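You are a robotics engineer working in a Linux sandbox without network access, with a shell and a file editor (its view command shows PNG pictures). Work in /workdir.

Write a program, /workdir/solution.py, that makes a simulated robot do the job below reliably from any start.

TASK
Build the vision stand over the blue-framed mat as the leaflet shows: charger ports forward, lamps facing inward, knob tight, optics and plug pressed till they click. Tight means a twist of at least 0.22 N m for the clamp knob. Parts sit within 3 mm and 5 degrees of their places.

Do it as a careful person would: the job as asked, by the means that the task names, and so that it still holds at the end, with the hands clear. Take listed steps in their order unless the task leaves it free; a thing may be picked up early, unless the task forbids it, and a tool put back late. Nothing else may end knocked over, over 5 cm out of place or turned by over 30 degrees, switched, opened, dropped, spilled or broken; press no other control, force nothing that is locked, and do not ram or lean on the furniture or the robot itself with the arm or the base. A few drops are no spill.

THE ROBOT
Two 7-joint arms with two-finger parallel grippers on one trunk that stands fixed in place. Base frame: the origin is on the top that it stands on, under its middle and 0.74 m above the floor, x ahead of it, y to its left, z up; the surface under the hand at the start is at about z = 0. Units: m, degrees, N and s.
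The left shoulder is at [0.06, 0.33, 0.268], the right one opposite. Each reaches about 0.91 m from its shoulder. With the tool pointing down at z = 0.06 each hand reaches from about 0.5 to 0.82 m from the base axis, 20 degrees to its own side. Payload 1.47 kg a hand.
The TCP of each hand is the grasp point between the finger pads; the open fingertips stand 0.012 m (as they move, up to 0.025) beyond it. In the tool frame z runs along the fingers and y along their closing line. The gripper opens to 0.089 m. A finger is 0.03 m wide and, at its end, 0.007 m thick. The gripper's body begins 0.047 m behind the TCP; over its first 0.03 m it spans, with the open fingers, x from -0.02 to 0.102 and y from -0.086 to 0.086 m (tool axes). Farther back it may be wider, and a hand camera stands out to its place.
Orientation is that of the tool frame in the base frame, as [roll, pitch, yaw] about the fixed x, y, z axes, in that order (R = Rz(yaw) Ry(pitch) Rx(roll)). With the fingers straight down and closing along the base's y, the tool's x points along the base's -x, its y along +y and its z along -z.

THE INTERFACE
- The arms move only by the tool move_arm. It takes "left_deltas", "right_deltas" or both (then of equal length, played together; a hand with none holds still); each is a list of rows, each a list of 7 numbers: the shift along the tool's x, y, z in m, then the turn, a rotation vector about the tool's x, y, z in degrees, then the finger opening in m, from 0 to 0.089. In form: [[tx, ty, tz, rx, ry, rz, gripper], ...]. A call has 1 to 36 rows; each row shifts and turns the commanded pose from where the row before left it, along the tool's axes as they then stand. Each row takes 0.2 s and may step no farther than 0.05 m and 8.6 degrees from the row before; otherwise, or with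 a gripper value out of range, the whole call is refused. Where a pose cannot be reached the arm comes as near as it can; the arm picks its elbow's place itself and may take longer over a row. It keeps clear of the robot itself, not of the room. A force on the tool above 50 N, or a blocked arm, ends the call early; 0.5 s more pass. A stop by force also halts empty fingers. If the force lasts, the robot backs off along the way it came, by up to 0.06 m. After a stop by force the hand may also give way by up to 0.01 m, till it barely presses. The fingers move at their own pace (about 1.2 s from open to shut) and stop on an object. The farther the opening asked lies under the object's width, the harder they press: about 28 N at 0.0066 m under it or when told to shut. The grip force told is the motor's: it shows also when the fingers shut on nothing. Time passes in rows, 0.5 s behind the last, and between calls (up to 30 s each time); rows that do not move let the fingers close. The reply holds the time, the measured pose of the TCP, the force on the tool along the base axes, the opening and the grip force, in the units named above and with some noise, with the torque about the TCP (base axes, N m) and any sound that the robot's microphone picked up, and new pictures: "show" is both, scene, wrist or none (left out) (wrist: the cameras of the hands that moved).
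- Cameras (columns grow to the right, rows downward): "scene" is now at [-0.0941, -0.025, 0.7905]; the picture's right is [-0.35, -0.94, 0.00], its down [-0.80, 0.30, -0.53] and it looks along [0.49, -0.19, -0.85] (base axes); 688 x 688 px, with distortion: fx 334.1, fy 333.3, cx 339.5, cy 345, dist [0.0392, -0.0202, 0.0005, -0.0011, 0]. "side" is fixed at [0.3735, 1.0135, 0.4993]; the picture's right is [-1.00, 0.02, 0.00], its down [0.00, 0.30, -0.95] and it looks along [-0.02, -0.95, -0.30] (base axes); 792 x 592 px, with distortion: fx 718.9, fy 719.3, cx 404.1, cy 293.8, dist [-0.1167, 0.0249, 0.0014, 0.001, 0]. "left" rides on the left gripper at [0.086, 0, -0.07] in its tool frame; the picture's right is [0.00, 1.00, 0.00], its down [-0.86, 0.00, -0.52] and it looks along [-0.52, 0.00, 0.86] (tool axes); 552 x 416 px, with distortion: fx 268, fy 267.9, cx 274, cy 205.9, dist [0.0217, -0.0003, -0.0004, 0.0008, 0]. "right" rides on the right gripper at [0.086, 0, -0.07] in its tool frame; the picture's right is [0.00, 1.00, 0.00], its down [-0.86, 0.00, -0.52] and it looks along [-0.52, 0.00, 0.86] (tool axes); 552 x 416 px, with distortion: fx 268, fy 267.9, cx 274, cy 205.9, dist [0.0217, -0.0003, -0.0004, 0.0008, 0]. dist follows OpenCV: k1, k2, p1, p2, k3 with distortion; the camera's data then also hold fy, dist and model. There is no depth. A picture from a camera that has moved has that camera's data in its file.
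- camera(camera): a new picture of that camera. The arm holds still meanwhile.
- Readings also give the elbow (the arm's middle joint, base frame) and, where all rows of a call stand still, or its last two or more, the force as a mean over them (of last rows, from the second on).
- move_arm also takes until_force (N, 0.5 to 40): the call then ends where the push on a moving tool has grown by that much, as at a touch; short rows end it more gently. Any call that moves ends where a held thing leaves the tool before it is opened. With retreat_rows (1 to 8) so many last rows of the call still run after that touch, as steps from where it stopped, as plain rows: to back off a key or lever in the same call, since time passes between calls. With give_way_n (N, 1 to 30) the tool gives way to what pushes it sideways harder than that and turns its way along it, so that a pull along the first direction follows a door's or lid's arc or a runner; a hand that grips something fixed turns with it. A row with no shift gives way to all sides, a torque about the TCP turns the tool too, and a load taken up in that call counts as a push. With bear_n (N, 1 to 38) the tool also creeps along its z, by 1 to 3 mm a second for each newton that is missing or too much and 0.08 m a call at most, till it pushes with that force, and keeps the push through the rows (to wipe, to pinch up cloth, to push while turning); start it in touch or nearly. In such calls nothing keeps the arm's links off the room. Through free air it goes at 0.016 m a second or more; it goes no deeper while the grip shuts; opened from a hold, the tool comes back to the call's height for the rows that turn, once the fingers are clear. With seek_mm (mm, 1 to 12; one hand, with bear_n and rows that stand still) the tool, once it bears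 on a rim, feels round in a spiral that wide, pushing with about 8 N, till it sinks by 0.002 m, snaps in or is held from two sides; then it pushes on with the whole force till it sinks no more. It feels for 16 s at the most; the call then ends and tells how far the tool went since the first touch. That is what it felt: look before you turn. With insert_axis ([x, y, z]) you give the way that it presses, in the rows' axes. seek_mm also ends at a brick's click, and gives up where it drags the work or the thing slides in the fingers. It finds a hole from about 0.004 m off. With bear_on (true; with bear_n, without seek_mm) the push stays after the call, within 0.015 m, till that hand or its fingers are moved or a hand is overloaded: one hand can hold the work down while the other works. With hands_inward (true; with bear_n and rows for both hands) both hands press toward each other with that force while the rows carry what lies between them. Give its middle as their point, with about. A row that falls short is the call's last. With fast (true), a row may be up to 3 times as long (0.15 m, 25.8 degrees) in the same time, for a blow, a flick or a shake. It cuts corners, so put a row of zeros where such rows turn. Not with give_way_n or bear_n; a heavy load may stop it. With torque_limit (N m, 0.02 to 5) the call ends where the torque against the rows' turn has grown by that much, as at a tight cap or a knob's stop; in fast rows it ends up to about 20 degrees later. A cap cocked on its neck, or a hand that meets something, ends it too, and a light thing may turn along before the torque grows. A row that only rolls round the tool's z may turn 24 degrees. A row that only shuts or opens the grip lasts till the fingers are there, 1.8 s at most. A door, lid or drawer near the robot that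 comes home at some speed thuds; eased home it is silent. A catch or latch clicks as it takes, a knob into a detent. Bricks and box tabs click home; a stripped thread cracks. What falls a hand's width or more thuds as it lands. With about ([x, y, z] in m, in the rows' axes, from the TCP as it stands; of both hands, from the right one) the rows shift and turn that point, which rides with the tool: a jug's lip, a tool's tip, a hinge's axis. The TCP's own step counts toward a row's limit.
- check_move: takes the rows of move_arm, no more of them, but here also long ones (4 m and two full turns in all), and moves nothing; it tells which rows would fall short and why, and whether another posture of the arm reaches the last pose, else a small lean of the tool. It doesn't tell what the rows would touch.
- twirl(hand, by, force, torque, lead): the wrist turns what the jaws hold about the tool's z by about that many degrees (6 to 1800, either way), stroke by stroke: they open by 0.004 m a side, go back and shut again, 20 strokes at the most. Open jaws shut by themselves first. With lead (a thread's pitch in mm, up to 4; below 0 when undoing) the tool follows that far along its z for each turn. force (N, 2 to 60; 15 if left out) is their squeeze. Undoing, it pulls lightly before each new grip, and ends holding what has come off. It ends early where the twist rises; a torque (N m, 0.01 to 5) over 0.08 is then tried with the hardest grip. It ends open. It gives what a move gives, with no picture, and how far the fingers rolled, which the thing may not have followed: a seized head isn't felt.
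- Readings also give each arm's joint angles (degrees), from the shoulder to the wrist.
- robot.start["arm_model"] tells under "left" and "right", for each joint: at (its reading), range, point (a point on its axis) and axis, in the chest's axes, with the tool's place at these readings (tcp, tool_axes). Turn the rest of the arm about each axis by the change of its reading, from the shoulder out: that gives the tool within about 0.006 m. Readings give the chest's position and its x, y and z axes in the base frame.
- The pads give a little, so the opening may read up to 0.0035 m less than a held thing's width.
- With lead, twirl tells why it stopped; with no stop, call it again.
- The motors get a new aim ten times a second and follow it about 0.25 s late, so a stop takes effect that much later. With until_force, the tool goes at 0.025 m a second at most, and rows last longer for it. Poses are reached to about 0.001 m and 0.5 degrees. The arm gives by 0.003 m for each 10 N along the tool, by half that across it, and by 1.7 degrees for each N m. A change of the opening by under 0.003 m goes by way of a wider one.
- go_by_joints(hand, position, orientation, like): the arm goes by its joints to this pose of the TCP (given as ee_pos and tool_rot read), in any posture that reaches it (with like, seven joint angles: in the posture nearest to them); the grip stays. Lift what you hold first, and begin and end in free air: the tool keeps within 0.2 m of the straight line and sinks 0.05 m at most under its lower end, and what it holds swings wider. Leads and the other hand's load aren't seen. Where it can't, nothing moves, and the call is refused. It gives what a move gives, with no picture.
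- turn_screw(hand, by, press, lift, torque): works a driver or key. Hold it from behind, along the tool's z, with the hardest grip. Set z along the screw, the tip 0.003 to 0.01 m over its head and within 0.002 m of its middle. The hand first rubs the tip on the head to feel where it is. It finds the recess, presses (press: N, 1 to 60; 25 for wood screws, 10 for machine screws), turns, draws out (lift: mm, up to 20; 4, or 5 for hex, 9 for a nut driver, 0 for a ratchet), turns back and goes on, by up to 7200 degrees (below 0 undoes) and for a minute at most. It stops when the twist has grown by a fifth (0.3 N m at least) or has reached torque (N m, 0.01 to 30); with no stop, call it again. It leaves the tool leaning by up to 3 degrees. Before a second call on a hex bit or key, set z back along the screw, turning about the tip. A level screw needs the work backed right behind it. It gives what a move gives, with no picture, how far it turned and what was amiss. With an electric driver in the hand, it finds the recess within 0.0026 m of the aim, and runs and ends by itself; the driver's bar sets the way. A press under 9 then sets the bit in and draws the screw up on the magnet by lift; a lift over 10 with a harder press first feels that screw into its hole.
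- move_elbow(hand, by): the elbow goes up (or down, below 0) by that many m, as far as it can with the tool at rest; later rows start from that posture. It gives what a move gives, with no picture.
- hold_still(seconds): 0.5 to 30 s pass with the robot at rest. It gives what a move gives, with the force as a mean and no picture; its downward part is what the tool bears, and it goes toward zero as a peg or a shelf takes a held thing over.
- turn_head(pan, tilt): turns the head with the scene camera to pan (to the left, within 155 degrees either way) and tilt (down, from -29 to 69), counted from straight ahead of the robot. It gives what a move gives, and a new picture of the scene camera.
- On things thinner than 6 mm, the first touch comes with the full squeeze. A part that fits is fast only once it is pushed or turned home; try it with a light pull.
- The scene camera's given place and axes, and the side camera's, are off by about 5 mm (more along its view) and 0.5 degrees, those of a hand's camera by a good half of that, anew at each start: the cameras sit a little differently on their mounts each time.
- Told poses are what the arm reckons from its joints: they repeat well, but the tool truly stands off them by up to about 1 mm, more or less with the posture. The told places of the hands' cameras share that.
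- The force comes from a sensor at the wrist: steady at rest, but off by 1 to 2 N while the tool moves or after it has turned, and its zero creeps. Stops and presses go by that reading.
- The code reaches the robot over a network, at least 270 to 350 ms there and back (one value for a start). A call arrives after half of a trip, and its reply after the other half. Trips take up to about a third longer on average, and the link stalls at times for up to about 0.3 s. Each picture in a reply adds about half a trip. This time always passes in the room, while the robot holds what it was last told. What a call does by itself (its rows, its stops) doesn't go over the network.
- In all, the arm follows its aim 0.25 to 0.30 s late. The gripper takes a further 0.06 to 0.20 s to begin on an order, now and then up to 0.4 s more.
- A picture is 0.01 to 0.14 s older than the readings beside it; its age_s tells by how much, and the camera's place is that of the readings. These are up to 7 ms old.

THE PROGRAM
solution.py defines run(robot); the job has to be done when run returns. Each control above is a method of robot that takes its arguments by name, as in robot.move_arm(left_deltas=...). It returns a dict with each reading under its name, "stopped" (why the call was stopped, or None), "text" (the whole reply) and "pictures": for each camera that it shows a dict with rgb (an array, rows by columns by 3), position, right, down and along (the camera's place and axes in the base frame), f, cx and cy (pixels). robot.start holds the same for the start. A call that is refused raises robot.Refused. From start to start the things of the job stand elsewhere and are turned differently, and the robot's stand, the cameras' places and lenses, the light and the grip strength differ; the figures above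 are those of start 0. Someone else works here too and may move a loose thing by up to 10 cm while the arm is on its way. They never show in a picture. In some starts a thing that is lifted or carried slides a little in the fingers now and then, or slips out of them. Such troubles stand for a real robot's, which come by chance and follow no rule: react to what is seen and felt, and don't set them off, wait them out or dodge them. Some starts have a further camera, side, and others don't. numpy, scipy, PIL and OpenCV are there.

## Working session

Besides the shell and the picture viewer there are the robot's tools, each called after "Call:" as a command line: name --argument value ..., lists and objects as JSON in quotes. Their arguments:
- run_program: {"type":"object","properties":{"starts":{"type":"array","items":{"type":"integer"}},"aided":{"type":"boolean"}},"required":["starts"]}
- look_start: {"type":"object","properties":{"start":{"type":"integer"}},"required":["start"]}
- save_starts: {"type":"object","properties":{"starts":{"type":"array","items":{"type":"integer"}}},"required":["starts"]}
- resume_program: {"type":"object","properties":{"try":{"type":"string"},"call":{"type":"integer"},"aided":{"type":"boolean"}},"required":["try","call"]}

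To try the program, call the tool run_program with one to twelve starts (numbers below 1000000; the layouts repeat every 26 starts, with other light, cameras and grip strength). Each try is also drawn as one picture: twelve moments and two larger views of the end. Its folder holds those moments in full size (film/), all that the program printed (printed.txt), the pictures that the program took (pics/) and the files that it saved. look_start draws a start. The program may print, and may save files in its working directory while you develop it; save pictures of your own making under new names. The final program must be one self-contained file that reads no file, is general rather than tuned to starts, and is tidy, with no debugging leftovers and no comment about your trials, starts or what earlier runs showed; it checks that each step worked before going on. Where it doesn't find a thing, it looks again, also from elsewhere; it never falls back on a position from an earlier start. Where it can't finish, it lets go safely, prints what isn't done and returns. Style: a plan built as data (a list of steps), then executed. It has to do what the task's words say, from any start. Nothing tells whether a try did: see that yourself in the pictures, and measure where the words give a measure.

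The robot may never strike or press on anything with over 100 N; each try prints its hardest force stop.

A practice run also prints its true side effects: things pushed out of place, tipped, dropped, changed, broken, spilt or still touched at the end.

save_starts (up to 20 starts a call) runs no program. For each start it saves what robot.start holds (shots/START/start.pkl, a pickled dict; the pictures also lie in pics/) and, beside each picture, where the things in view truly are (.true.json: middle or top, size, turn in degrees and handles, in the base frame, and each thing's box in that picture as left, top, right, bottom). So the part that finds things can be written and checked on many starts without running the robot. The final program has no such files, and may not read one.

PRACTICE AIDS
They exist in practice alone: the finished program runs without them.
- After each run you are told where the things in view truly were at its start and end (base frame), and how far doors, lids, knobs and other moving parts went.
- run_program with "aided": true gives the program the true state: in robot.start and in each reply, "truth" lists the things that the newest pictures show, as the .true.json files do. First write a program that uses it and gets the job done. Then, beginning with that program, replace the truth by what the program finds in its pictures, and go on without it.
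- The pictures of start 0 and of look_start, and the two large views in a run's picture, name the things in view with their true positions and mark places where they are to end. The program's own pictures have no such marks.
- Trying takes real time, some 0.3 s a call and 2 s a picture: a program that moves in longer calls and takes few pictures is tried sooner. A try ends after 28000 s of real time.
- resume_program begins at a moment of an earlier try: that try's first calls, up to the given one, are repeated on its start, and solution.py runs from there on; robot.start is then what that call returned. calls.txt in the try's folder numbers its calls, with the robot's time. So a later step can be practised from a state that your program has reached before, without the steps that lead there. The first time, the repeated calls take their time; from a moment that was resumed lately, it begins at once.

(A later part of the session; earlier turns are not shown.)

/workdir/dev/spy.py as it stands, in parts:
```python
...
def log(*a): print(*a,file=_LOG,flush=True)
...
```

View /workdir/runs/014_start3/film.png

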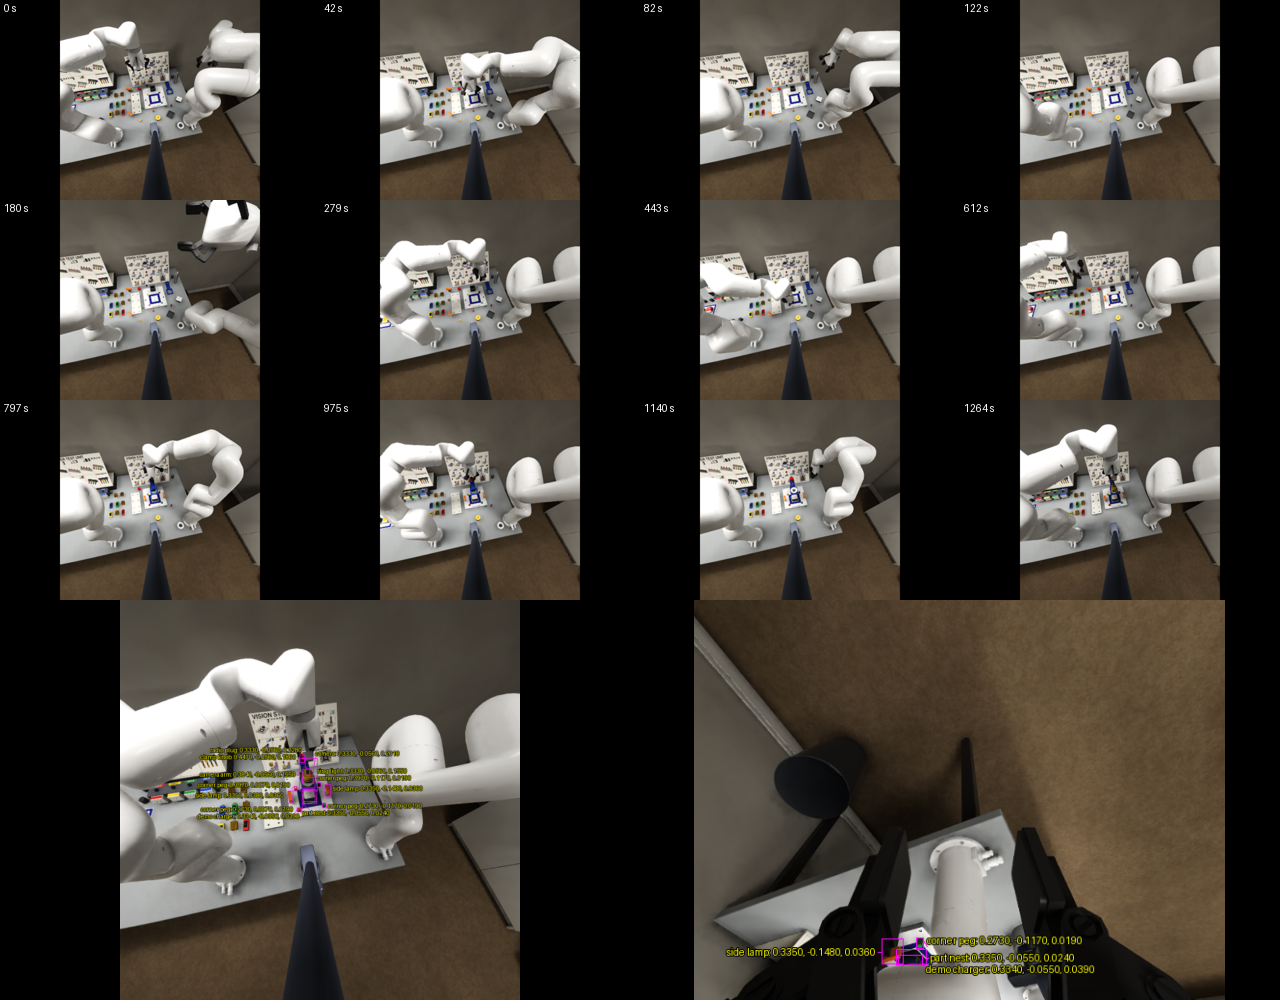

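```bash
cd /workdir && grep -v "^  " runs/014_start3/log.txt | sed -n '18,200p' | sed 's/np.float64//g; s/  */ /g' | cut -c1-150 | grep -v "^short ((" | awk '/^recheck/{n++; if(n%2==1) next} {print}'
```

```text
STEP black peg 1.6 left 0 135 [0. 0. 6.]
recheck black peg [0. 0.] 0.3 ((0.28), (0.57), 1) [512.73 1.14 14.72]
width 0.0
host [-1.37 -1.59 0.9 -0.01 0.02 -0.12] 0.76
held [-0.7 0.21 0.22] 0.7 0.74
short [-0.3 -0.22 9.83]
short [-0.4 0.59 -1.26]
seated [-0.08 -0.11 -0.89 0.01 -0. -0. ] [ 397.05 -117.65 19.71] ('TRUE', [0.397, -0.117, 0.019], 176.0, 0, [0.004, 0.034])
STEP yellow peg 1.6 right 0 45 [0. 0. 6.]
recheck yellow peg [0. 0.] 0.66 ((0.75), (0.76), 1) [140.24 110.92 15.01]
width -0.00040000000000000105
host [ 0.4 1.17 -0.82 -0.03 0.15 0.14] 0.91
held [-0.25 0.1 0.44] 0.7 0.72
short [ 0.33 0.06 -0.1 ]
seated [ 0.16 -0.02 -0.3 0.01 -0.01 -0. ] [397.74 7.53 18.89] ('TRUE', [0.397, 0.007, 0.019], 34.0, 0, [0.004, 0.034])
STEP green peg 2.8 left 0 15 [-2.5 0. 4. ]
recheck green peg [0. 0.] 0.42 ((0.5), (0.59), 1) [254.8 74.67 14.76]
width 0.0
host [-0.64 -0.83 0.49 0.12 -0.11 -0.15] 0.84
held [-0.47 0.07 0.23] 0.9 0.72
short [ 0.22 -0.22 -1.18]
seated [-0.14 0.19 -1.29 -0.02 -0.01 0. ] [ 273.14 -117.4 19.83] ('TRUE', [0.273, -0.117, 0.019], -125.0, 0, [0.004, 0.034])
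STEP red peg 1.6 left 0 135 [0. 0. 6.]
recheck red peg [0. 0.] 0.7 ((0.72), (0.83), 1) [203.59 -19.69 14.72]
width 0.0
host [-0.14 -0.39 -0.69 -0.1 -0.11 0.02] 0.89
held [-0.66 0.08 0.23] 0.7 0.7
short [ 0.59 -0.15 10.39]
short [-0.21 0.44 -0.82]
seated [-0.07 -0.06 -1.07 0.01 -0.01 0. ] [273.23 6.24 19.33] ('TRUE', [0.273, 0.007, 0.019], 178.0, 0, [0.004, 0.034])
STEP part nest 1.7 left 0 90 [0. 0. 4.]
recheck part nest [0. 0.14] 0.62 ((1.0), (0.62), 1) [ 140.47 -171.07 7.75]
width -0.00010000000000000286
host [-0.32 0.22 0.33 0.04 -0.02 -0.14] 0.91
held [-0.38 0.18 0.06] 0.4 0.71
short [-0.23 0.05 3.22]
short [-0.02 0.25 -0.09]
seated [ 0.1 0.53 -1.8 0.34 -0.02 0.37] [334.8 -55.65 24.98] ('TRUE', [0.335, -0.055, 0.024], -90.0, 0, [0.016, 0.032])
STEP charger 1.2 left 0 0 [0. 0. 2.]
recheck charger [0. 0.17] 0.4 ((0.31), (0.73), 1) [ 275.47 -293.14 15.07]
width 0.00010000000000000286
host [ 0.38 0.76 -0.1 -0. -0.02 0.09] 0.73
held [-0.46 -0.01 0.34] 0.2 0.94
short [-0.23 -0.12 -1.26]
seated [ 0.1 -0.03 -1.13 -0.07 0.51 -0.1 ] [335.16 -54.9 39.88] ('TRUE', [0.334, -0.055, 0.039], -90.0, 0, [0.024, 0.054])
STEP side lamp 1.1 right 0 90 [0. 0. 6.]
recheck side lamp [0. 0.49] 0.77 ((0.96), (0.78), 1) [207.14 185.81 32.52]
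width 0.0
host [-1.42 -1.24 -0.53 -0.05 0.04 0.21] 0.74
held [-0.77 -0.02 -0.03] 0.0 0.7
short [ 0.34 -0.65 9.58]
short [-2.66 -1.83 -0.46]
seated [ 0.38 0.65 -2.64 0.05 0.01 0.79] [336.58 38.35 36.33] ('TRUE', [0.335, 0.038, 0.036], -90.0, 0, [0.004, 0.068])
STEP side lamp 1.0 left 0 0 [ 0. 0. 10.]
recheck side lamp [0. 0.98] 0.58 ((0.46), (0.86), 1) [480.89 187.34 31.76]
width 0.0
host [-1.48 -0.67 0.36 0.08 0.03 -0.17] 0.87
held [0.13 0.27 0.49] 0.3 0.74
short [ 0.99 0.21 -1.24]
seated [ 0.57 -0.4 -2.14 0.05 0.12 0.13] [ 335.02 -147.96 36.47] ('TRUE', [0.335, -0.148, 0.036], 90.0, 0, [0.004, 0.068])
STEP column 1.0 right 0 90 [ 0. 0. 10.]
recheck column [0. 0.03] 0.69 ((1.0), (0.69), 1) [ 504.86 -321.84 84.42]
width 0.0
host [ 0.54 0.65 -0.71 -0.02 0.03 0.22] 0.88
held [-0.15 0.11 -0.63] 0.2 0.86
short [0.55 0.11 0.84]
seated [ 0.2 -0.1 1.4 0.02 0.01 -0.13] [448.86 -55.06 100.54] ('TRUE', [0.448, -0.055, 0.101], -180.0, 0, [0.016, 0.185])
STEP camera arm 2.4 left 0 0 [0. 0. 2.]
recheck camera arm [0. 0.17] 0.32 ((0.2), (0.72), 1) [ 443.67 -230.94 9.2 ]
width 0.0005000000000000004
host [ 0.05 -0.01 0.04 0. 0. -0.01] 0.19
held [-0.76 0.25 -0.47] 0.8 0.9
short [ 0.1 -0.63 0.97]
seated [-0.67 -0.04 0.24 0.08 -1.03 -0.11] [385.88 -55.2 155.4 ] ('TRUE', [0.384, -0.055, 0.154], -90.0, 2, [0.141, 0.166])
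STEP clamp collar 4.3 right 0 90 [0. 0. 2.]
recheck clamp collar [0. 0.] 0.51 ((0.38), (0.82), 1) [377.17 205.29 5.18]
width -0.0001999999999999988
host [-0.05 -0.09 -0.03 -0. 0.04 -1.27] 0.52
held [-0.08 0.06 -0.12] 0.1 0.78
short [0.59 0.17 0.13]
seated [-0.4 0.25 -0.57 -0.05 -0.04 -0. ] [448.83 -55.32 170.3 ] ('TRUE', [0.447, -0.056, 0.171], 29.0, 2, [0.165, 0.176])
STEP clamp knob 1.1 left 0 90 [0. 0. 6.]
recheck clamp knob [0. 0.] 0.76 ((0.97), (0.77), 1) [492.74 87.96 10.94]
width -0.0013000000000000025
host [-1.09 -0.16 -0.02 0. -0.01 -0.39] 0.64
held [-0.3 0.13 0.22] 0.5 0.77
short [ 0.61 -0.09 7.3 ]
short [-1.36 0.31 4.5 ]
short [-1.16 0.08 1.4 ]
short [0.21 0.88 1. ]
seated [-1.02 0.3 -0.3 -0.01 -0.07 -0.01] [447.74 -55.49 186.28] ('TRUE', [0.447, -0.055, 0.186], -77.0, 0, [0.175, 0.197])
STEP purple pin 1.2 left 0 15 [0. 0. 4.]
recheck purple pin [0. 0.] 0.5 ((0.45), (0.75), 1) [ 223.96 -199.29 18.58]
width -0.00030000000000000165
host [-0.96 -0.39 -0.28 -0.03 -0.05 -0.51] 0.85
held [-0.69 0.11 0.14] 0.3 0.64
short [ 0.19 -0.03 13.45]
short [ 0.09 -0.34 -0.35]
seated [-0.35 0.31 -0.67 -0.05 0.01 -0. ] [399.91 -55.6 160.77] 
STEP ring light 6.3 left -30 225 [-10. 0. 4.]
recheck ring light [0. 0.] 0.77 ((0.8), (0.86), 1) [ 24.57 -227.27 13.29]
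width 9.999999999999593e-05
host [ 0.11 -0.35 -0.05 -0.07 -0.12 0.05] 0.87
held [-0.27 0.06 -0.15] 0.3 0.82
short [-0.61 -0.35 0.64]
short [-1.41 -2.64 -0.55]
seated [-0.76 -1.63 -0.14 0.46 -0.26 0.06] [335. -55.36 155.89] ('TRUE', [0.334, -0.056, 0.156], 113.0, 1, [0.142, 0.17])
STEP lens 3.0 right 0 15 [5. 0. 4.]
recheck lens [0. 0.] 0.31 ((0.17), (0.75), 1) [ 581.52 -312.38 20.54]
width 0.00010000000000000286
host [-0.02 -0.42 -0.06 -0. 0.01 -0. ] 0.84
held [-0.7 0.04 0.06] 0.5 0.68
short [ 1.13 0.81 -1.15]
short [ 0.64 2.42 -3.05]
seated [-0.07 1.2 -1. -0.13 -0.08 -0.02] [334.94 -55.78 168.17] ('TRUE', [0.334, -0.055, 0.167], -56.0, 1, [0.146, 0.188])
STEP camera 1.0 left 0 0 [ 0. 0. 10.]
recheck camera [0. 0.] 0.67 ((0.65), (0.84), 1) [127.52 -49.19 18.75]
width 0.00010000000000000286
host [-1.1 0.49 -0.1 -0. -0. -0. ] 0.46
held [-0.33 0.12 -0.1 ] 0.4 0.81
short [ 0.46 -0.43 -0.89]
short [-0.45 -2.03 -1.39]
seated [ 0.02 -0.96 -0.72 0.16 -0.14 0.02] [333.72 -55.3 201.72] ('TRUE', [0.333, -0.056, 0.201], -95.0, 1, [0.182, 0.22])
STEP radio plug 1.6 left 0 0 [0. 0. 8.]
recheck radio plug [0. 0.] 0.49 ((0.63), (0.62), 1) [ 226.96 -147.45 17.61]
width 9.99999999999994e-05
host [-0.56 -0.61 -0.28 0.01 -0.01 0. ] 0.8
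held [-0.08 -0.02 -0.15] 0.1 0.52
short [0.41 0.52 5.65]
short [-0.1 -0.98 -0.45]
seated [-0.03 -0.22 -1.05 0.03 0.02 0. ] [333.07 -55.92 228.44] ('TRUE', [0.333, -0.056, 0.228], 51.0, 0, [0.21, 0.245])
```

```bash
cd /workdir && cat > lg.sh <<'E'
#!/bin/bash
# lg.sh run from-pattern [to-pattern]
sed -n "/$2/,/${3:-^STEP}/p" runs/$1/log.txt | sed "s/np.float64//g; s/  */ /g; s/'insert_axis': \[[^]]*\]//; s/move_arm //; s/go_by_joints/J/; s/\(\.[0-9]\)[0-9]*\([] ].* F \)/\1\2/" | grep -v "^ pic" | cut -c1-${W:-330}
E
chmod +x lg.sh; grep -E "bear_n|twirl" runs/014_start3/log.txt | sed "s/  */ /g; s/'insert_axis': \[[^]]*\]//" | cut -c1-520; grep -E "until_force': 4" runs/014_start3/log.txt | sed "s/  */ /g" | cut -c1-260 | sed -n '1,2p;12,20p'
```

```text
 #91 move_arm l 5r {'bear_n': 12, 'seek_mm': 4, } t 272.0 p [ 396.1 -116.5 43.2] F [-0.5 0.3 0.4] M [-0.04 0. 0. ] w 16.0 24.1 the left tool went since the first touch: [-0.0003, 0.001, -0.0108] stopped in row 5 (left hand): it sank and bears again, or is held from two sides; the commanded pose is now the measured one
 #154 move_arm l 5r {'bear_n': 12, 'seek_mm': 4, } t 439.9 p [272.3 7. 43.4] F [-0.1 0.2 0.5] M [0. 0.01 0. ] w 16.0 26.2 the left tool went since the first touch: [-0.0009, 0.0007, -0.0114] stopped in row 5 (left hand): it sank and bears again, or is held from two sides; the commanded pose is now the measured one
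 #172 move_arm l 5r {'bear_n': 12, 'seek_mm': 4, } t 487.8 p [334.6 -55.4 40.5] F [-0.4 0.5 1.2] M [-0.04 -0.05 -0.01] w 61.9 27.2 the left tool went since the first touch: [0.0003, 0.0003, -0.0034] stopped in row 5 (left hand): it sank and bears again, or is held from two sides; the commanded pose is now the measured one
 #211 move_arm r 5r {'bear_n': 12, 'seek_mm': 4, } t 593.9 p [332.8 36.9 72.4] F [-0.2 -0.5 0.7] M [0. 0.01 0. ] w 54.0 25.8 the right tool went since the first touch: [-0.0033, -0.0012, 0.0001] stopped in row 5 (right hand): it sank and bears again, or is held from two sides; the commanded pose is now the measured one
 #316 move_arm l 5r {'bear_n': 6} t 842.9 p [447.7 -55.5 214.2] F [-1. 1.4 5.9] M [ 0.09 0.02 -0.03] w 32.7 28.0 
 #317 twirl l {'by': 1800, 'force': 20, 'torque': 0.35, 'lead': 1.25} t 909.2 p [446.9 -54.6 211.4] F [-0.5 0.4 -0.2] M [-0.02 -0.11 0.01] w 49.0 0.0 fingers rolled: 1010.0 strokes: 7
 #318 twirl l {'by': 1800, 'force': 20, 'torque': 0.35, 'lead': 1.25} t 974.9 p [447.2 -54.9 208.3] F [-0.7 0.4 -0.2] M [-0.02 -0.14 0.01] w 49.0 0.0 fingers rolled: 910.0 strokes: 6
 #319 twirl l {'by': 1800, 'force': 20, 'torque': 0.35, 'lead': 1.25} t 1011.6 p [447.4 -54.8 207.9] F [-0.2 0.1 0.4] M [-0.03 -0.03 0. ] w 50.2 0.1 fingers rolled: 258.0 strokes: 4 stopped: the twist at the wrist rose to the torque asked for
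 #337 move_arm l 5r {'bear_n': 12, 'seek_mm': 4, } t 1049.1 p [399.6 -55.7 189.1] F [-0.1 0.8 1. ] M [ 0.01 0. -0.01] w 16.7 24.3 the left tool went since the first touch: [-0.0002, -0.0004, -0.0008] heard: snap stopped in row 5 (left hand): it sank and bears again, or is held from two sides; the commanded pose is now the measured one
 #359 move_arm l 6r {'bear_n': 25} t 1104.0 p [331.9 -58.2 182.2] F [-3.4 12.7 24. ] M [ 0.42 0.08 -0.04] w 58.1 24.8 
 #380 move_arm r 6r {'bear_n': 25} t 1160.1 p [330. -55. 194.2] F [-9.7 -3.1 23.5] M [-0.14 0.22 0.01] w 36.1 24.2 heard: snap, pop
 #403 move_arm l 6r {'bear_n': 25} t 1215.0 p [333.7 -57. 216. ] F [-7.6 5. 23.2] M [0.34 0.05 0.05] w 44.1 25.1 
 #422 move_arm l 5r {'bear_n': 25, 'seek_mm': 4, } t 1257.9 p [333.3 -56.8 253.8] F [0.7 1.3 2.8] M [ 0.08 -0.01 0.01] w 14.1 23.7 the left tool went since the first touch: [-0.0003, -0.0008, -0.005] heard: snap stopped in row 5 (left hand): it sank and bears again, or is held from two sides; the commanded pose is now the measured one
 #90 move_arm l 13r {'until_force': 4} t 268.6 p [ 396.2 -117.3 54.3] F [-0.4 0.4 0.3] M [ 0.01 -0.01 0. ] w 16.0 24.4 stopped in row 8 (left hand): the force on the tool changed by as much as was asked; the commanded pose now lies on the row's line, as far al
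 #115 move_arm r 12r {'until_force': 4} t 337.1 p [397.5 7.2 44. ] F [0.1 0.2 0.8] M [ 0.04 -0.02 0. ] w 15.6 24.4 stopped in row 12 (right hand): the force on the tool changed by as much as was asked; the commanded pose now lies on the row's line, as far alon
 #315 move_arm l 11r {'until_force': 4} t 841.0 p [447.8 -55.4 214.2] F [-0.7 0.2 0.4] M [ 0. -0.05 0. ] w 32.7 27.6 stopped in row 8 (left hand): the force on the tool changed by as much as was asked; the commanded pose now lies on the row's line, as far alon
 #336 move_arm l 15r {'until_force': 4} t 1046.3 p [399.7 -55.4 202.9] F [ 0.2 0.4 -0.2] M [0.05 0.02 0. ] w 16.7 24.5 stopped in row 8 (left hand): the force on the tool changed by as much as was asked; the commanded pose now lies on the row's line, as far al
 #358 move_arm l 15r {'until_force': 4} t 1101.8 p [332.7 -55.9 183.4] F [-0.3 -0.1 0.6] M [ 0.02 -0.04 -0.01] w 58.1 24.7 stopped in row 15 (left hand): the force on the tool changed by as much as was asked; the commanded pose now lies on the row's line, as f
 #379 move_arm r 18r {'until_force': 4} t 1158.0 p [330.5 -56.6 196.1] F [-0.5 0.9 1.4] M [-0.02 0.06 0.01] w 36.1 24.6 heard: snap
 #402 move_arm l 8r {'until_force': 4} t 1213.0 p [334.6 -55.4 216.5] F [-0.2 0.5 1.4] M [ 0.06 -0.06 0.01] w 44.1 25.3 heard: snap
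 #421 move_arm l 10r {'until_force': 4} t 1254.2 p [333.8 -55.3 259.9] F [0. 0. 0.2] M [ 0.02 -0.01 -0.01] w 14.1 23.8 stopped in row 8 (left hand): the force on the tool changed by as much as was asked; the commanded pose now lies on the row's line, as far al
```

```bash
cd /workdir && W=260 ./lg.sh 014_start11 "STEP ring" Traceback; W=200 ./lg.sh 014_start16 "STEP green" Traceback; grep -E "peg" runs/014_start16/log.txt | head -4
```

```text
STEP ring light 4.2 right 0 0 [0. 0. 6.]
 #353 J l t 1070.1 p [550.1 242. 301.4] F [-0.4 -2.3 -1.4] M [ 0.37 -0.06 -0.01] w 30.8 0.1 dq4 q[ -2 5 15 100 -5 77 -93] stops so far: 1, the hardest at 50 N
 #354 J l t 1071.8 p [434.8 561.4 326. ] F [-0.4 -3.9 -2.3] M [ 0.59 -0.01 -0.05] w 30.8 0.0 dq3 q[-40 -7 10 108 -4 80 -61] stops so far: 1, the hardest at 50 N
 #355 J l t 1074.4 p [-76.3 623. 348.4] F [-0.5 -2.6 -1.5] M [ 0.4 -0.06 0. ] w 30.8 0.0 dq4 q[-111 -30 -3 125 -1 85 1] stops so far: 1, the hardest at 50 N
 #356 J r t 1077.0 p [ 10.6 -771. 413.5] F [-1.4 -0.8 -0.2] M [ 0.16 -0.05 0.2 ] w 39.6 0.0 dq2 q[-95 -31 10 132 -39 51 16] stops so far: 1, the hardest at 50 N
 #357 J r t 1078.7 p [ 341.2 -738.5 421.3] F [-2.5 -1.1 -0.4] M [ 0.09 -0.03 0.53] w 39.6 0.2 dq1 q[-82 -32 25 139 -74 16 30] stops so far: 1, the hardest at 50 N
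 #358 J r t 1080.4 p [ 481.5 -429.9 257.1] F [-2.7 -2.1 0.4] M [ 0.32 -0.12 0.49] w 39.6 0.0 dq1 q[ -68 -34 39 146 -109 -20 42] stops so far: 1, the hardest at 50 N
 #359 J r t 1082.2 p [ 245.3 -263.5 135.2] F [-1. -1.4 0.2] M [ 0.36 -0.12 0.11] w 39.6 0.1 dq0 q[ -54 -35 53 153 -146 -55 56] stops so far: 1, the hardest at 50 N
 #360 r 1r {'show': 'wrist'} t 1084.1 p [ 245.4 -263.7 136.2] F [-0.9 -1.5 0.3] M [ 0.39 -0.09 0.11] w 71.6 0.0 stops so far: 1, the hardest at 50 N
recheck ring light [0. 0.] 0.73 ((0.83), (0.8), 1) [ 246.2 -264.18 13.21]
 #361 r 6r t 1086.6 p [ 245.6 -263. 75.7] F [-1. -1.4 0.6] M [ 0.36 -0.11 0.11] w 71.6 0.0 stops so far: 1, the hardest at 50 N
 #362 r 1r {'show': 'wrist'} t 1087.7 p [ 245.6 -263.2 75.9] F [-1. -1.5 0.3] M [ 0.38 -0.11 0.11] w 71.6 0.0 stops so far: 1, the hardest at 50 N
recheck ring light [0. 0.] 0.79 ((0.89), (0.84), 1) [ 246.4 -264.51 13.14]
 #363 r 10r {'until_force': 5} t 1091.0 p [ 247.5 -264.5 35.8] F [0. 0. 0.4] M [ 0.01 -0.01 0. ] w 71.6 0.0 stops so far: 1, the hardest at 50 N
short ((0.0005928809242316447), (0.3664805940771829))
 #364 r 1r t 1092.6 p [ 247.5 -264.5 36. ] F [-0.4 0.2 0.8] M [-0.02 -0.01 -0.01] w 57.6 25.7 stops so far: 1, the hardest at 50 N
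 #365 r 2r t 1093.8 p [ 247.6 -264.5 36. ] F [-0.5 0.2 0.9] M [-0.02 -0.03 -0.01] w 57.6 25.9 stops so far: 1, the hardest at 50 N
width -0.0004000000000000045
 #366 r 9r t 1096.5 p [ 245.2 -263.6 136.1] F [-0.1 0.3 -0.5] M [-0.03 -0.01 0. ] w 57.6 26.2 stops so far: 1, the hardest at 50 N
 #367 J r REFUSED [-22.19 -30.14 37.97 135.32 -68.24 16. -47.05] it found no way there; nothing moved
 #367 r 16r t 1101.3 p [ 554.7 -174.3 409. ] F [-0.6 1.2 -1.3] M [-0.24 -0.09 -0.14] w 57.2 24.7 stops so far: 1, the hardest at 50 N
 #368 J r REFUSED [-29.01 -40.32 42.36 124.35 -57.96 21.18 -59.49] it found no way there; nothing moved
 #368 r 10r t 1104.6 p [ 536.1 -154.9 564. ] F [-0.7 1.4 -1.3] M [-0.25 -0.1 -0.17] w 57.2 24.6 stops so far: 1, the hardest at 50 N
 #369 J r REFUSED [-33.81 -45.37 36.36 115.35 -58.16 15.93 -57.29] it found no way there; nothing moved
 #369 r 10r t 1107.8 p [ 499.6 -170.8 703.1] F [-0.7 1. -1.5] M [-0.23 -0.08 -0.12] w 57.2 24.3 stops so far: 1, the hardest at 50 N
 #370 J r REFUSED [-36.01 -44.07 30.41 110.4 -55.41 15.98 -57.09] it found no way there; nothing moved
 #370 r 10r t 1111.8 p [ 486.6 -231.4 768.3] F [-0.7 1.2 -1.6] M [-0.22 -0.08 -0.12] w 57.2 24.7 stops so far: 1, the hardest at 50 N
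Traceback (most recent call last):
STEP green peg 2.9 right 0 45 [0. 0. 6.]
 #96 J l t 294.1 p [633. 140.6 363.8] F [0.6 0.1 0. ] M [ 0.11 0.08 -0.01] w 29.7 0.1 dq1 q[ 16 22 5 67 -5 85 -68]
 #97 J l t 296.6 p [534.8 531.8 448.3] F [ 0.8 -0.8 -0.1] M [0.23 0.11 0.03] w 29.7 0.0 dq5 q[-19 1 -2 83 -5 84 -48]
 #98 J l t 298.5 p [231.6 706.1 495.2] F [0.4 0.1 0.3] M [0.11 0.04 0. ] w 29.7 0.0 dq2 q[-62 -21 -1 100 -5 83 -27]
 #99 J l t 301.1 p [-39.4 631.2 499.3] F [ 0.8 0. -0.2] M [0.09 0.11 0.05] w 29.7 0.1 dq3 q[-100 -43 -3 116 -6 82 -6]
 #100 J l t 302.4 p [-75.6 622.8 348.1] F [-0.3 0.1 -0.4] M [ 0.04 -0.02 -0.02] w 29.7 0.1 dq4 q[-111 -30 -3 125 -1 85 1]
 #101 J r t 305.8 p [ 367.1 -547.5 298.7] F [-0.6 1.2 0.2] M [-0.17 -0.1 0.01] w 29.7 0.1 dq0 q[-41 -20 6 125 1 75 76]
 #102 J r t 309.2 p [362.5 -39.1 239.9] F [-0.6 1. -0.2] M [-0.15 -0.09 -0.01] w 29.7 0.0 dq0 q[ 29 -10 14 126 3 64 151]
 #103 r 1r {'show': 'wrist'} t 311.2 p [362.4 -37.4 239.8] F [-0.5 1. 0.1] M [-0.14 -0.08 -0.01] w 29.7 0.0 
recheck green peg [0. 0.] 0.59 ((0.8), (0.66), 1) [362.04 -37.57 14.73]
 #104 r 13r t 315.1 p [361.7 -37.8 79.8] F [-0.3 1.3 0.2] M [-0.19 -0.06 -0.01] w 29.7 0.1 
 #105 r 1r {'show': 'wrist'} t 316.2 p [361.8 -37.4 79.9] F [-0.3 1.1 -0.2] M [-0.16 -0.05 0. ] w 29.7 0.1 
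recheck green peg [0. 0.] 0.05 ((0.09), (0.17), 1) [360.27 -36.88 14.73]
Traceback (most recent call last):
red peg 0.51 [ 146.76 -101.05   14.79] 0
black peg 0.49 [ 132.15 -147.49   14.82] 0
yellow peg 0.47 [414.86 -23.32  14.87] 0
green peg 0.43 [362.34 -37.95  14.72] 0
```

```bash
cd /workdir && sed -i 's/s\/move_arm \/\/;/s\/move_arm \/\/; s\/stops so far: [^N]*N\/\/; s\/; the commanded pose.*\/\/;/' lg.sh; grep -n -m1 -B7 "stops so far" runs/014_start11/log.txt | sed "s/  */ /g; s/'insert_axis': \[[^]]*\]//" | cut -c1-420; tail -12 runs/014_start11/log.txt | cut -c1-150; grep -E "^STEP|^host|^held|^short \[|twirl" runs/014_start11/log.txt | sed 's/  */ /g' | cut -c1-220 | tr '\n' ' ' | sed 's/STEP/\n/g'
```

```text
231- #149 move_arm r 1r {'show': 'wrist'} t 425.1 p [273.5 -44.2 71.5] F [-1. -1.2 0.4] M [ 0.34 -0.12 0.11] w 15.6 26.0 
232- pic 32
233-host [ 0.97 -0.89 0.16 -0.14 -0.06 -0.12] 0.84
234-held [-0.85 0.43 0.2 ] 0.6 0.65
235- #150 move_arm r 1r t 426.5 p [274.2 -42.3 61.1] F [-0.9 -1.2 0.3] M [ 0.35 -0.11 0.11] w 15.6 26.3 
236- #151 move_arm r 12r {'until_force': 4} t 428.6 p [274.3 -42.6 55.2] F [-0.3 -0.5 0.6] M [-0.01 0.01 0. ] w 15.6 25.9 stopped in row 6 (right hand): the force on the tool changed by as much as was asked; the commanded pose now lies on the row's line, as far along as the tool got
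237-short [ 0.23 -0.09 9.81]
238: #152 move_arm r 5r {'bear_n': 12, 'seek_mm': 4, } t 435.3 p [274.2 -42. 41.5] F [-0.1 0.4 1.6] M [-0.02 0.01 0. ] w 15.6 25.7 the right tool went since the first touch: [0.0, 0.0005, -0.0135] stops so far: 1, the hardest at 50 N stopped in row 5 (right hand): the force on the tool passed its limit at 50 N (the readings are from after the stop); the commanded pose is now the measured one
    for step in PLAN: B.carry_out(step)
                      ~~~~~~~~~~~^^^^^^
  File "solution.py", line 1810, in carry_out
    self.give(move, step)
    ~~~~~~~~~^^^^^^^^^^^^
  File "solution.py", line 1762, in give
    arm.travel(posture, self.room())
    ~~~~~~~~~~^^^^^^^^^^^^^^^^^^^^^^
  File "solution.py", line 1354, in travel
    raise Trouble(f'the {self.name} arm has no clear way')
<run_path>.Trouble: the right arm has no clear way


 black peg 2.8 left 15 240 [5. 0. 4.] host [-0.38 1.59 0.59 0.14 0.05 0.28] 0.9 held [-0.29 0.3 -0.06] 0.2 0.7 short [ 0.25 -0.07 -0.39] 
 yellow peg 1.6 right 0 285 [0. 0. 6.] host [ 1.13 -0.8 -0.14 -0.16 -0.04 -0.19] 0.83 held [-0.58 0.69 0.15] 0.6 0.7 short [ 0.39 -0.25 -0.11] 
 green peg 2.1 left 0 210 [-2.5 0. 4. ] host [-0.56 0.36 -0.28 0.14 -0.02 0.12] 0.91 held [-0.6 0.14 0.31] 0.7 0.71 short [ 0.05 -0.68 -0.37] 
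 red peg 1.6 right 0 255 [0. 0. 6.] host [ 0.97 -0.89 0.16 -0.14 -0.06 -0.12] 0.84 held [-0.85 0.43 0.2 ] 0.6 0.65 short [ 0.23 -0.09 9.81] short [ 0.13 0.52 -3.88] 
 part nest 1.7 left 0 0 [0. 0. 4.] host [-1.18 1.54 -0.71 0.05 0.1 0.2 ] 0.85 held [-0.37 0.26 0.27] 0.3 0.53 short [ 0.18 0.09 -0.48] 
 charger 1.5 right 0 180 [0. 0. 2.] host [ 1.08 -1.69 0.31 -0. -0.01 -0.14] 0.54 held [ 1.06 0.61 -0.09] 0.5 0.9 short [0.51 0.17 6.84] short [-1.18 -1.03 -0.96] 
 side lamp 1.0 left 0 180 [ 0. 0. 10.] host [ 0.34 0.27 0.15 -0.01 -0.09 0.04] 0.91 held [0.65 0.25 0.38] 0.5 0.71 short [-0.22 -0.08 13.13] short [ 0.58 -0.47 2.64] 
 side lamp 1.0 left 0 0 [ 0. 0. 10.] host [ 0.17 0.13 -0.11 -0.04 0.01 -0.1 ] 0.89 held [ 0.17 0.34 -0.1 ] 0.1 0.79 short [ 0.66 -0.31 -1.03] 
 column 1.0 left 0 0 [ 0. 0. 10.] host [-0.59 0.35 -0.13 0.01 0.1 0.15] 0.92 held [-0.07 0.22 -0.65] 0.1 0.82 short [0.01 0.63 0.66] 
 camera arm 2.5 right 0 0 [0. 0. 2.] host [ 1.22 -0. 0.13 0. 0.01 -0. ] 0.19 held [ 0.25 0.63 -1.22] 0.2 0.89 short [ 0.14 -0.14 17.32] short [-1.56 -0.04 0.3 ] 
 clamp collar 4.7 right 0 0 [0. 0. 2.] host [-1.41 0.7 0. -0. -0.01 -0.07] 0.44 held [-0.86 0.45 -0.11] 0.0 0.73 short [ 0.86 -0.18 0.76] 
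 clamp knob 1.1 left 0 0 [0. 0. 6.] host [-0.06 0.97 -0.01 -0.01 -0. 0. ] 0.3 held [-0.58 0.25 0.13] 0.3 0.87 short [ 0.26 -0.91 7.26]  #328 twirl l {'by': 1800, 'force': 20, 'torque': 0.35, 'lead': 1.25} t 904.6 p [ 447.8 -104.4 211.6] F [0.3 1.1 0.9] M [-0.15 0.03 -0.01] w 50.0 0.0 stops so far: 1, the hardest at 50 N fingers rolled: 930.0 strokes: 6 short [ 0.08 -0.78 4.84]  #329 twirl l {'by': 1800, 'force': 20, 'torque': 0.35, 'lead': 1.25} t 969.3 p [ 447.8 -103.1 209.3] F [0.3 1.6 1.6] M [-0.24 0.03 0. ] w 50.0 0.0 stops so far: 1, the hardest at 50 N fingers rolled: 920.0 strokes: 6 short [0.3 0.8 2.54]  #330 twirl l {'by': 1800, 'force': 20, 'torque': 0.35, 'lead': 1.25} t 1006.5 p [ 447.5 -103.3 208.4] F [-0.4 -0.5 0.2] M [ 0.07 -0.05 0. ] w 49.2 0.0 stops so far: 1, the hardest at 50 N fingers rolled: 310.0 strokes:  short [-0.32 -0.41 1.66] 
 purple pin 1.2 left 0 0 [0. 0. 4.] host [-1.49 0.13 0.05 0. 0.01 -0.17] 0.88 held [-0.4 0.24 0.2 ] 0.7 0.77 short [ 0.06 -0.34 13.86] short [-0.34 -0.64 -0.45] 
 ring light 4.2 right 0 0 [0. 0. 6.] 
```

```bash
cd /workdir && grep -o "#[0-9]* .*heard: [a-z, ]*" runs/014_*/log.txt | sed 's/{.*heard/heard/' | cut -c1-90; sed -n '358,360p' runs/014_start3/calls.txt | cut -c1-150; cat > solution.py <<'E'
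import numpy as np
from scipy.spatial.transform import Rotation
np.set_printoptions(precision=1,suppress=True)
def run(robot):
    o=robot.start
    h=max(('left','right'),key=lambda h:o[h+'_grip_force'])
    print(h,'arm_model' in o,o['clock'])
    R=Rotation.from_euler('xyz',o[h+'_tool_rot'],degrees=True).as_matrix(); w=o[h+'_gripper_width']-0.01; z0=o[h+'_ee_pos'][2]
    if o[h+'_ee_pos'][2]<0.15:
        p=o[h+'_ee_pos']; q=o[h+'_joint angles']; r=o[h+'_tool_rot']
        def go(p,r,q):
            try: o=robot.go_by_joints(hand=h,position=p,orientation=r,**({'like':q} if q else {})); print('ok',p,r,q,o[h+'_joint angles'])
            except robot.Refused as e: print('no',p,r,q,e)
        go([0.4,-0.25,0.25],r,q)
        go([0.4,-0.25,0.25],r,[10,-20,0,130,0,70,150])
        go([0.4,-0.25,0.25],r,q)
        for t in (20,40,60,80,0):
            go([0.45,-0.25,0.3],(Rotation.from_euler('y',-t,degrees=True)*Rotation.from_matrix(R)).as_euler('xyz',degrees=True).round().tolist(),None)
        return
    def step(dz):
        o=robot.move_arm(**{h+'_deltas':[[*(R[2]*dz).tolist(),0,0,0,w],[0,0,0,0,0,0,w]]})
        print('%.1f'%((o[h+'_ee_pos'][2]-z0)*1e3),np.array(o[h+'_contact_force']),o.get('heard',''),o['stopped'] or '',end=' | '); return o
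    def down():
        for i in range(10):
            if step(-0.001)[h+'_contact_force'][2]>22: break
        print()
    def up():
        for i in range(16):
            o=step(0.001)
            if o[h+'_ee_pos'][2]-z0>0.007 or o[h+'_contact_force'][2]<-25: break
        print()
    down(); up()
E
```

```text
runs/014_start11/log.txt:#348 move_arm l 5r heard: snap stops so far
runs/014_start3/log.txt:#337 move_arm l 5r heard: snap stopped in row 
runs/014_start3/log.txt:#379 move_arm r 18r heard: snap
runs/014_start3/log.txt:#380 move_arm r 6r heard: snap, pop
runs/014_start3/log.txt:#402 move_arm l 8r heard: snap
runs/014_start3/log.txt:#422 move_arm l 5r heard: snap stopped in row 
358 1101.8 s move_arm
359 1104.0 s move_arm
360 1106.4 s move_arm
```

Call:
resume_program --try "014_start3" --call 358

```text
start 3: the program ran to its end; ended at 1155 s after 26 calls; force stops 0; side effects: vision ring is still touched; picture: runs/015_start3/film.png
truly, at the start (base frame, m): corner peg middle [0.203, -0.02, 0.015], turned 42.0 degrees; corner peg middle [0.255, 0.075, 0.015], turned -43.0 degrees; corner peg middle [0.139, 0.11, 0.015], turned -18.0 degrees; corner peg middle [0.513, 0.002, 0.015], turned 42.0 degrees; side lamp middle [0.48, 0.189, 0.032], turned -17.0 degrees; side lamp middle [0.206, 0.185, 0.032], turned 131.0 degrees; part nest middle [0.141, -0.171, 0.008], turned -40.0 degrees; demo charger middle [0.275, -0.293, 0.015], turned 53.0 degrees; column middle [0.504, -0.322, 0.085], turned 111.0 degrees; camera arm middle [0.444, -0.23, 0.01], turned -90.0 degrees; clamp collar middle [0.376, 0.204, 0.005], turned 33.0 degrees; clamp knob middle [0.492, 0.088, 0.011], turned -93.0 degrees; ring light middle [0.024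, -0.226, 0.014], turned 158.0 degrees; lens middle [0.581, -0.313, 0.021], turned 35.0 degrees; camera middle [0.128, -0.049, 0.019], turned 12.0 degrees; radio plug middle [0.227, -0.147, 0.018], turned 63.0 degrees
truly, at the end (base frame, m): corner peg middle [0.273, 0.007, 0.019], turned 178.0 degrees; corner peg middle [0.273, -0.117, 0.019], turned -125.0 degrees; corner peg middle [0.397, 0.007, 0.019], turned 34.0 degrees; corner peg middle [0.397, -0.117, 0.019], turned 176.0 degrees; side lamp middle [0.335, -0.148, 0.036], turned 90.0 degrees; side lamp middle [0.335, 0.038, 0.036], turned -89.0 degrees; part nest middle [0.335, -0.055, 0.024], turned -90.0 degrees; demo charger middle [0.334, -0.055, 0.039], turned -90.0 degrees; column middle [0.448, -0.055, 0.101], turned 180.0 degrees; camera arm middle [0.384, -0.055, 0.155], turned -90.0 degrees; clamp collar middle [0.447, -0.055, 0.17], turned 30.0 degrees; clamp knob middle [0.447, -0.055, 0.186], turned -75.0 degrees; ring light middle [0.335, -0.054, 0.162], turned 113.0 degrees; lens middle [0.581, -0.313, 0.021], turned 35.0 degrees; camera middle [0.128, -0.049, 0.019], turned 12.0 degrees; radio plug middle [0.227, -0.147, 0.018], turned 63.0 degrees
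left True 1121.3
0.0 [-2.5 -0.4  3. ]   | -0.1 [-1.8 -0.1  4. ]   | -0.1 [-3.8  0.2  6.5]   | -0.2 [-4.6  0.7  8.3]   | -0.3 [-5.2  1.4 10.2]   | -0.4 [-5.8  1.5 12.1]   | -0.4 [-6.8  2.9 14.3]   | -0.4 [-7.5  3.7 16.1]   | -0.4 [-7.4  3.4 16.1]   | -0.6 [-8.7  3.3 19.6]   | 
-0.5 [-7.9  2.6 17.6]   | -0.5 [-7.4  3.6 16.3]   | -0.4 [-6.7  1.6 14.2]   | -0.3 [-5.9  2.2 12.3]   | -0.2 [-5.5  1.8 10.5]   | -0.2 [-3.1  0.7  7.9]   | -0.1 [-3.8  0.5  6.7]   | -0.3 [-1.7 -0.5  4.1]   | -0.2 [-2.4 -0.8  3. ]   | -0.1 [-0.5 -0.5  0.6]   | 0.9 [-0.3 -0.6 -0.5]   | 1.5 [-0.5 -0.2 -0.6]   | 3.1 [-0.3 -0.1 -0.7]   | 4.0 [-0.1 -0.3 -0.5]   | 4.7 [-0.3 -0.2 -0.7]   | 5.6 [-0.3 -0.2 -0.7]   |
```

Call:
resume_program --try "014_start3" --call 422

```text
start 3: the program ran to its end; ended at 1315 s after 26 calls; force stops 0; side effects: vision plug is still touched; picture: runs/016_start3/film.png
truly, at the start (base frame, m): corner peg middle [0.203, -0.02, 0.015], turned 42.0 degrees; corner peg middle [0.255, 0.075, 0.015], turned -43.0 degrees; corner peg middle [0.139, 0.11, 0.015], turned -18.0 degrees; corner peg middle [0.513, 0.002, 0.015], turned 42.0 degrees; side lamp middle [0.48, 0.189, 0.032], turned -17.0 degrees; side lamp middle [0.206, 0.185, 0.032], turned 131.0 degrees; part nest middle [0.141, -0.171, 0.008], turned -40.0 degrees; demo charger middle [0.275, -0.293, 0.015], turned 53.0 degrees; column middle [0.504, -0.322, 0.085], turned 111.0 degrees; camera arm middle [0.444, -0.23, 0.01], turned -90.0 degrees; clamp collar middle [0.376, 0.204, 0.005], turned 33.0 degrees; clamp knob middle [0.492, 0.088, 0.011], turned -93.0 degrees; ring light middle [0.024, -0.226, 0.014], turned 158.0 degrees; lens middle [0.581, -0.313, 0.021], turned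 35.0 degrees; camera middle [0.128, -0.049, 0.019], turned 12.0 degrees; radio plug middle [0.227, -0.147, 0.018], turned 63.0 degrees
truly, at the end (base frame, m): corner peg middle [0.273, 0.007, 0.019], turned 178.0 degrees; corner peg middle [0.273, -0.117, 0.019], turned -125.0 degrees; corner peg middle [0.397, 0.007, 0.019], turned 34.0 degrees; corner peg middle [0.397, -0.117, 0.019], turned 176.0 degrees; side lamp middle [0.335, -0.148, 0.036], turned 90.0 degrees; side lamp middle [0.335, 0.038, 0.036], turned -89.0 degrees; part nest middle [0.335, -0.055, 0.024], turned -90.0 degrees; demo charger middle [0.334, -0.055, 0.039], turned -90.0 degrees; column middle [0.447, -0.055, 0.101], turned -180.0 degrees; camera arm middle [0.384, -0.055, 0.155], turned -90.0 degrees; clamp collar middle [0.447, -0.055, 0.17], turned 30.0 degrees; clamp knob middle [0.447, -0.055, 0.186], turned -75.0 degrees; ring light middle [0.334, -0.055, 0.159], turned 113.0 degrees; lens middle [0.334, -0.056, 0.171], turned -57.0 degrees; camera middle [0.333, -0.056, 0.205], turned -95.0 degrees; radio plug middle [0.333, -0.056, 0.232], turned 51.0 degrees
left True 1281.6
-0.1 [-0.8  1.1  5.1]   | -0.1 [-1.4  1.6  7.4]   | 0.0 [-1.5  1.4  7.5]   | -0.1 [-2.3  1.5  9.4]   | -0.1 [-3.   1.7 11.6]   | -0.2 [-3.5  2.3 13.8]   | -0.1 [-4.2  3.2 16. ]   | -0.2 [-5.   4.1 18.3]   | -0.2 [-5.8  5.  20.7]   | -0.3 [-6.4  4.7 22.5]   | 
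-0.3 [-5.7  3.6 20.4]   | -0.2 [-4.7  4.3 18.5]   | -0.2 [-4.5  2.6 15.9]   | -0.1 [-3.6  2.7 13.9]   | -0.1 [-3.4  2.8 13.9]   | -0.1 [-2.8  2.1 11.7]   | 0.0 [-0.9  1.3  9. ]   | 0.1 [-1.4  0.8  7.5]   | -0.2 [0.2 0.2 4.5]   | -0.1 [0.  0.7 3.3]   | 0.0 [0.3 0.3 0.6]   | 0.2 [ 0.   0.2 -2.1]   | 1.7 [ 0.2  0.2 -2.1]   | 1.9 [ 0.1  0.2 -2.3]   | 2.9 [ 0.3  0.1 -2.4]   | 4.3 [ 0.  -0.2 -2.3]   |
```

Call:
resume_program --try "014_start11" --call 366

```text
start 11: the program ran to its end; ended at 1125 s after 8 calls; force stops 1, the hardest at 50 N; side effects: vision ring is still touched; picture: runs/017_start11/film.png
truly, at the start (base frame, m): corner peg middle [0.125, 0.125, 0.015], turned -3.0 degrees; corner peg middle [0.467, 0.122, 0.015], turned 138.0 degrees; corner peg middle [0.172, 0.1, 0.015], turned -72.0 degrees; corner peg middle [0.183, -0.228, 0.015], turned 78.0 degrees; side lamp middle [0.15, -0.041, 0.032], turned 98.0 degrees; side lamp middle [0.202, -0.001, 0.032], turned -2.0 degrees; part nest middle [0.079, -0.126, 0.008], turned -54.0 degrees; demo charger middle [0.376, -0.363, 0.015], turned -58.0 degrees; column middle [0.502, -0.132, 0.085], turned -54.0 degrees; camera arm middle [0.444, -0.28, 0.01], turned -90.0 degrees; clamp collar middle [0.142, 0.182, 0.005], turned -162.0 degrees; clamp knob middle [0.541, 0.178, 0.011], turned -68.0 degrees; ring light middle [0.247, -0.263, 0.014], turned 80.0 degrees; lens middle [0.19, -0.352, 0.021], turned -40.0 degrees; camera middle [0.52, -0.372, 0.019], turned 1.0 degrees; radio plug middle [0.122, 0.004, 0.018], turned 119.0 degrees
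truly, at the end (base frame, m): corner peg middle [0.273, -0.043, 0.019], turned -95.0 degrees; corner peg middle [0.273, -0.167, 0.019], turned -19.0 degrees; corner peg middle [0.397, -0.043, 0.019], turned -161.0 degrees; corner peg middle [0.397, -0.167, 0.019], turned -144.0 degrees; side lamp middle [0.335, -0.012, 0.036], turned -90.0 degrees; side lamp middle [0.335, -0.198, 0.036], turned 90.0 degrees; part nest middle [0.335, -0.105, 0.024], turned -90.0 degrees; demo charger middle [0.334, -0.105, 0.039], turned -90.0 degrees; column middle [0.448, -0.105, 0.101], turned -180.0 degrees; camera arm middle [0.384, -0.105, 0.155], turned -90.0 degrees; clamp collar middle [0.448, -0.104, 0.17], turned -15.0 degrees; clamp knob middle [0.447, -0.105, 0.186], turned -166.0 degrees; ring light middle [0.451, -0.247, 0.277], turned 83.0 degrees; lens middle [0.19, -0.352, 0.021], turned -40.0 degrees; camera middle [0.52, -0.372, 0.019], turned 1.0 degrees; radio plug middle [0.122, 0.004, 0.018], turned 119.0 degrees
right True 1109.7
ok [0.4, -0.25, 0.25] [-180.0, 0.0, 96.9] [-52.9, -33.7, 52.6, 152.5, -147.1, -54.4, 56.9] [-97.2, -28.5, 88.0, 109.3, -150.5, -73.9, 64.5]
ok [0.4, -0.25, 0.25] [-180.0, 0.0, 96.9] [10, -20, 0, 130, 0, 70, 150] [-97.4, -30.9, 86.3, 109.6, -148.2, -75.0, 62.1]
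ok [0.4, -0.25, 0.25] [-180.0, 0.0, 96.9] [-52.9, -33.7, 52.6, 152.5, -147.1, -54.4, 56.9] [-97.6, -32.8, 85.0, 109.9, -146.5, -75.9, 60.3]
ok [0.45, -0.25, 0.3] [160.0, 2.0, 96.0] None [-83.1, -31.4, 68.5, 110.4, -142.3, -64.6, 59.6]
ok [0.45, -0.25, 0.3] [140.0, 4.0, 95.0] None [-56.5, -38.7, 43.9, 131.4, -131.0, -44.6, 47.7]
ok [0.45, -0.25, 0.3] [120.0, 6.0, 93.0] None [-20.7, -42.6, 18.6, 153.6, -115.6, -12.8, 27.1]
ok [0.45, -0.25, 0.3] [100.0, 7.0, 91.0] None [16.2, -45.6, -2.0, 165.8, -142.6, 25.1, 49.3]
ok [0.45, -0.25, 0.3] [-180.0, 0.0, 97.0] None [-115.0, -42.4, 88.0, 90.9, -137.9, -90.7, 56.0]
```

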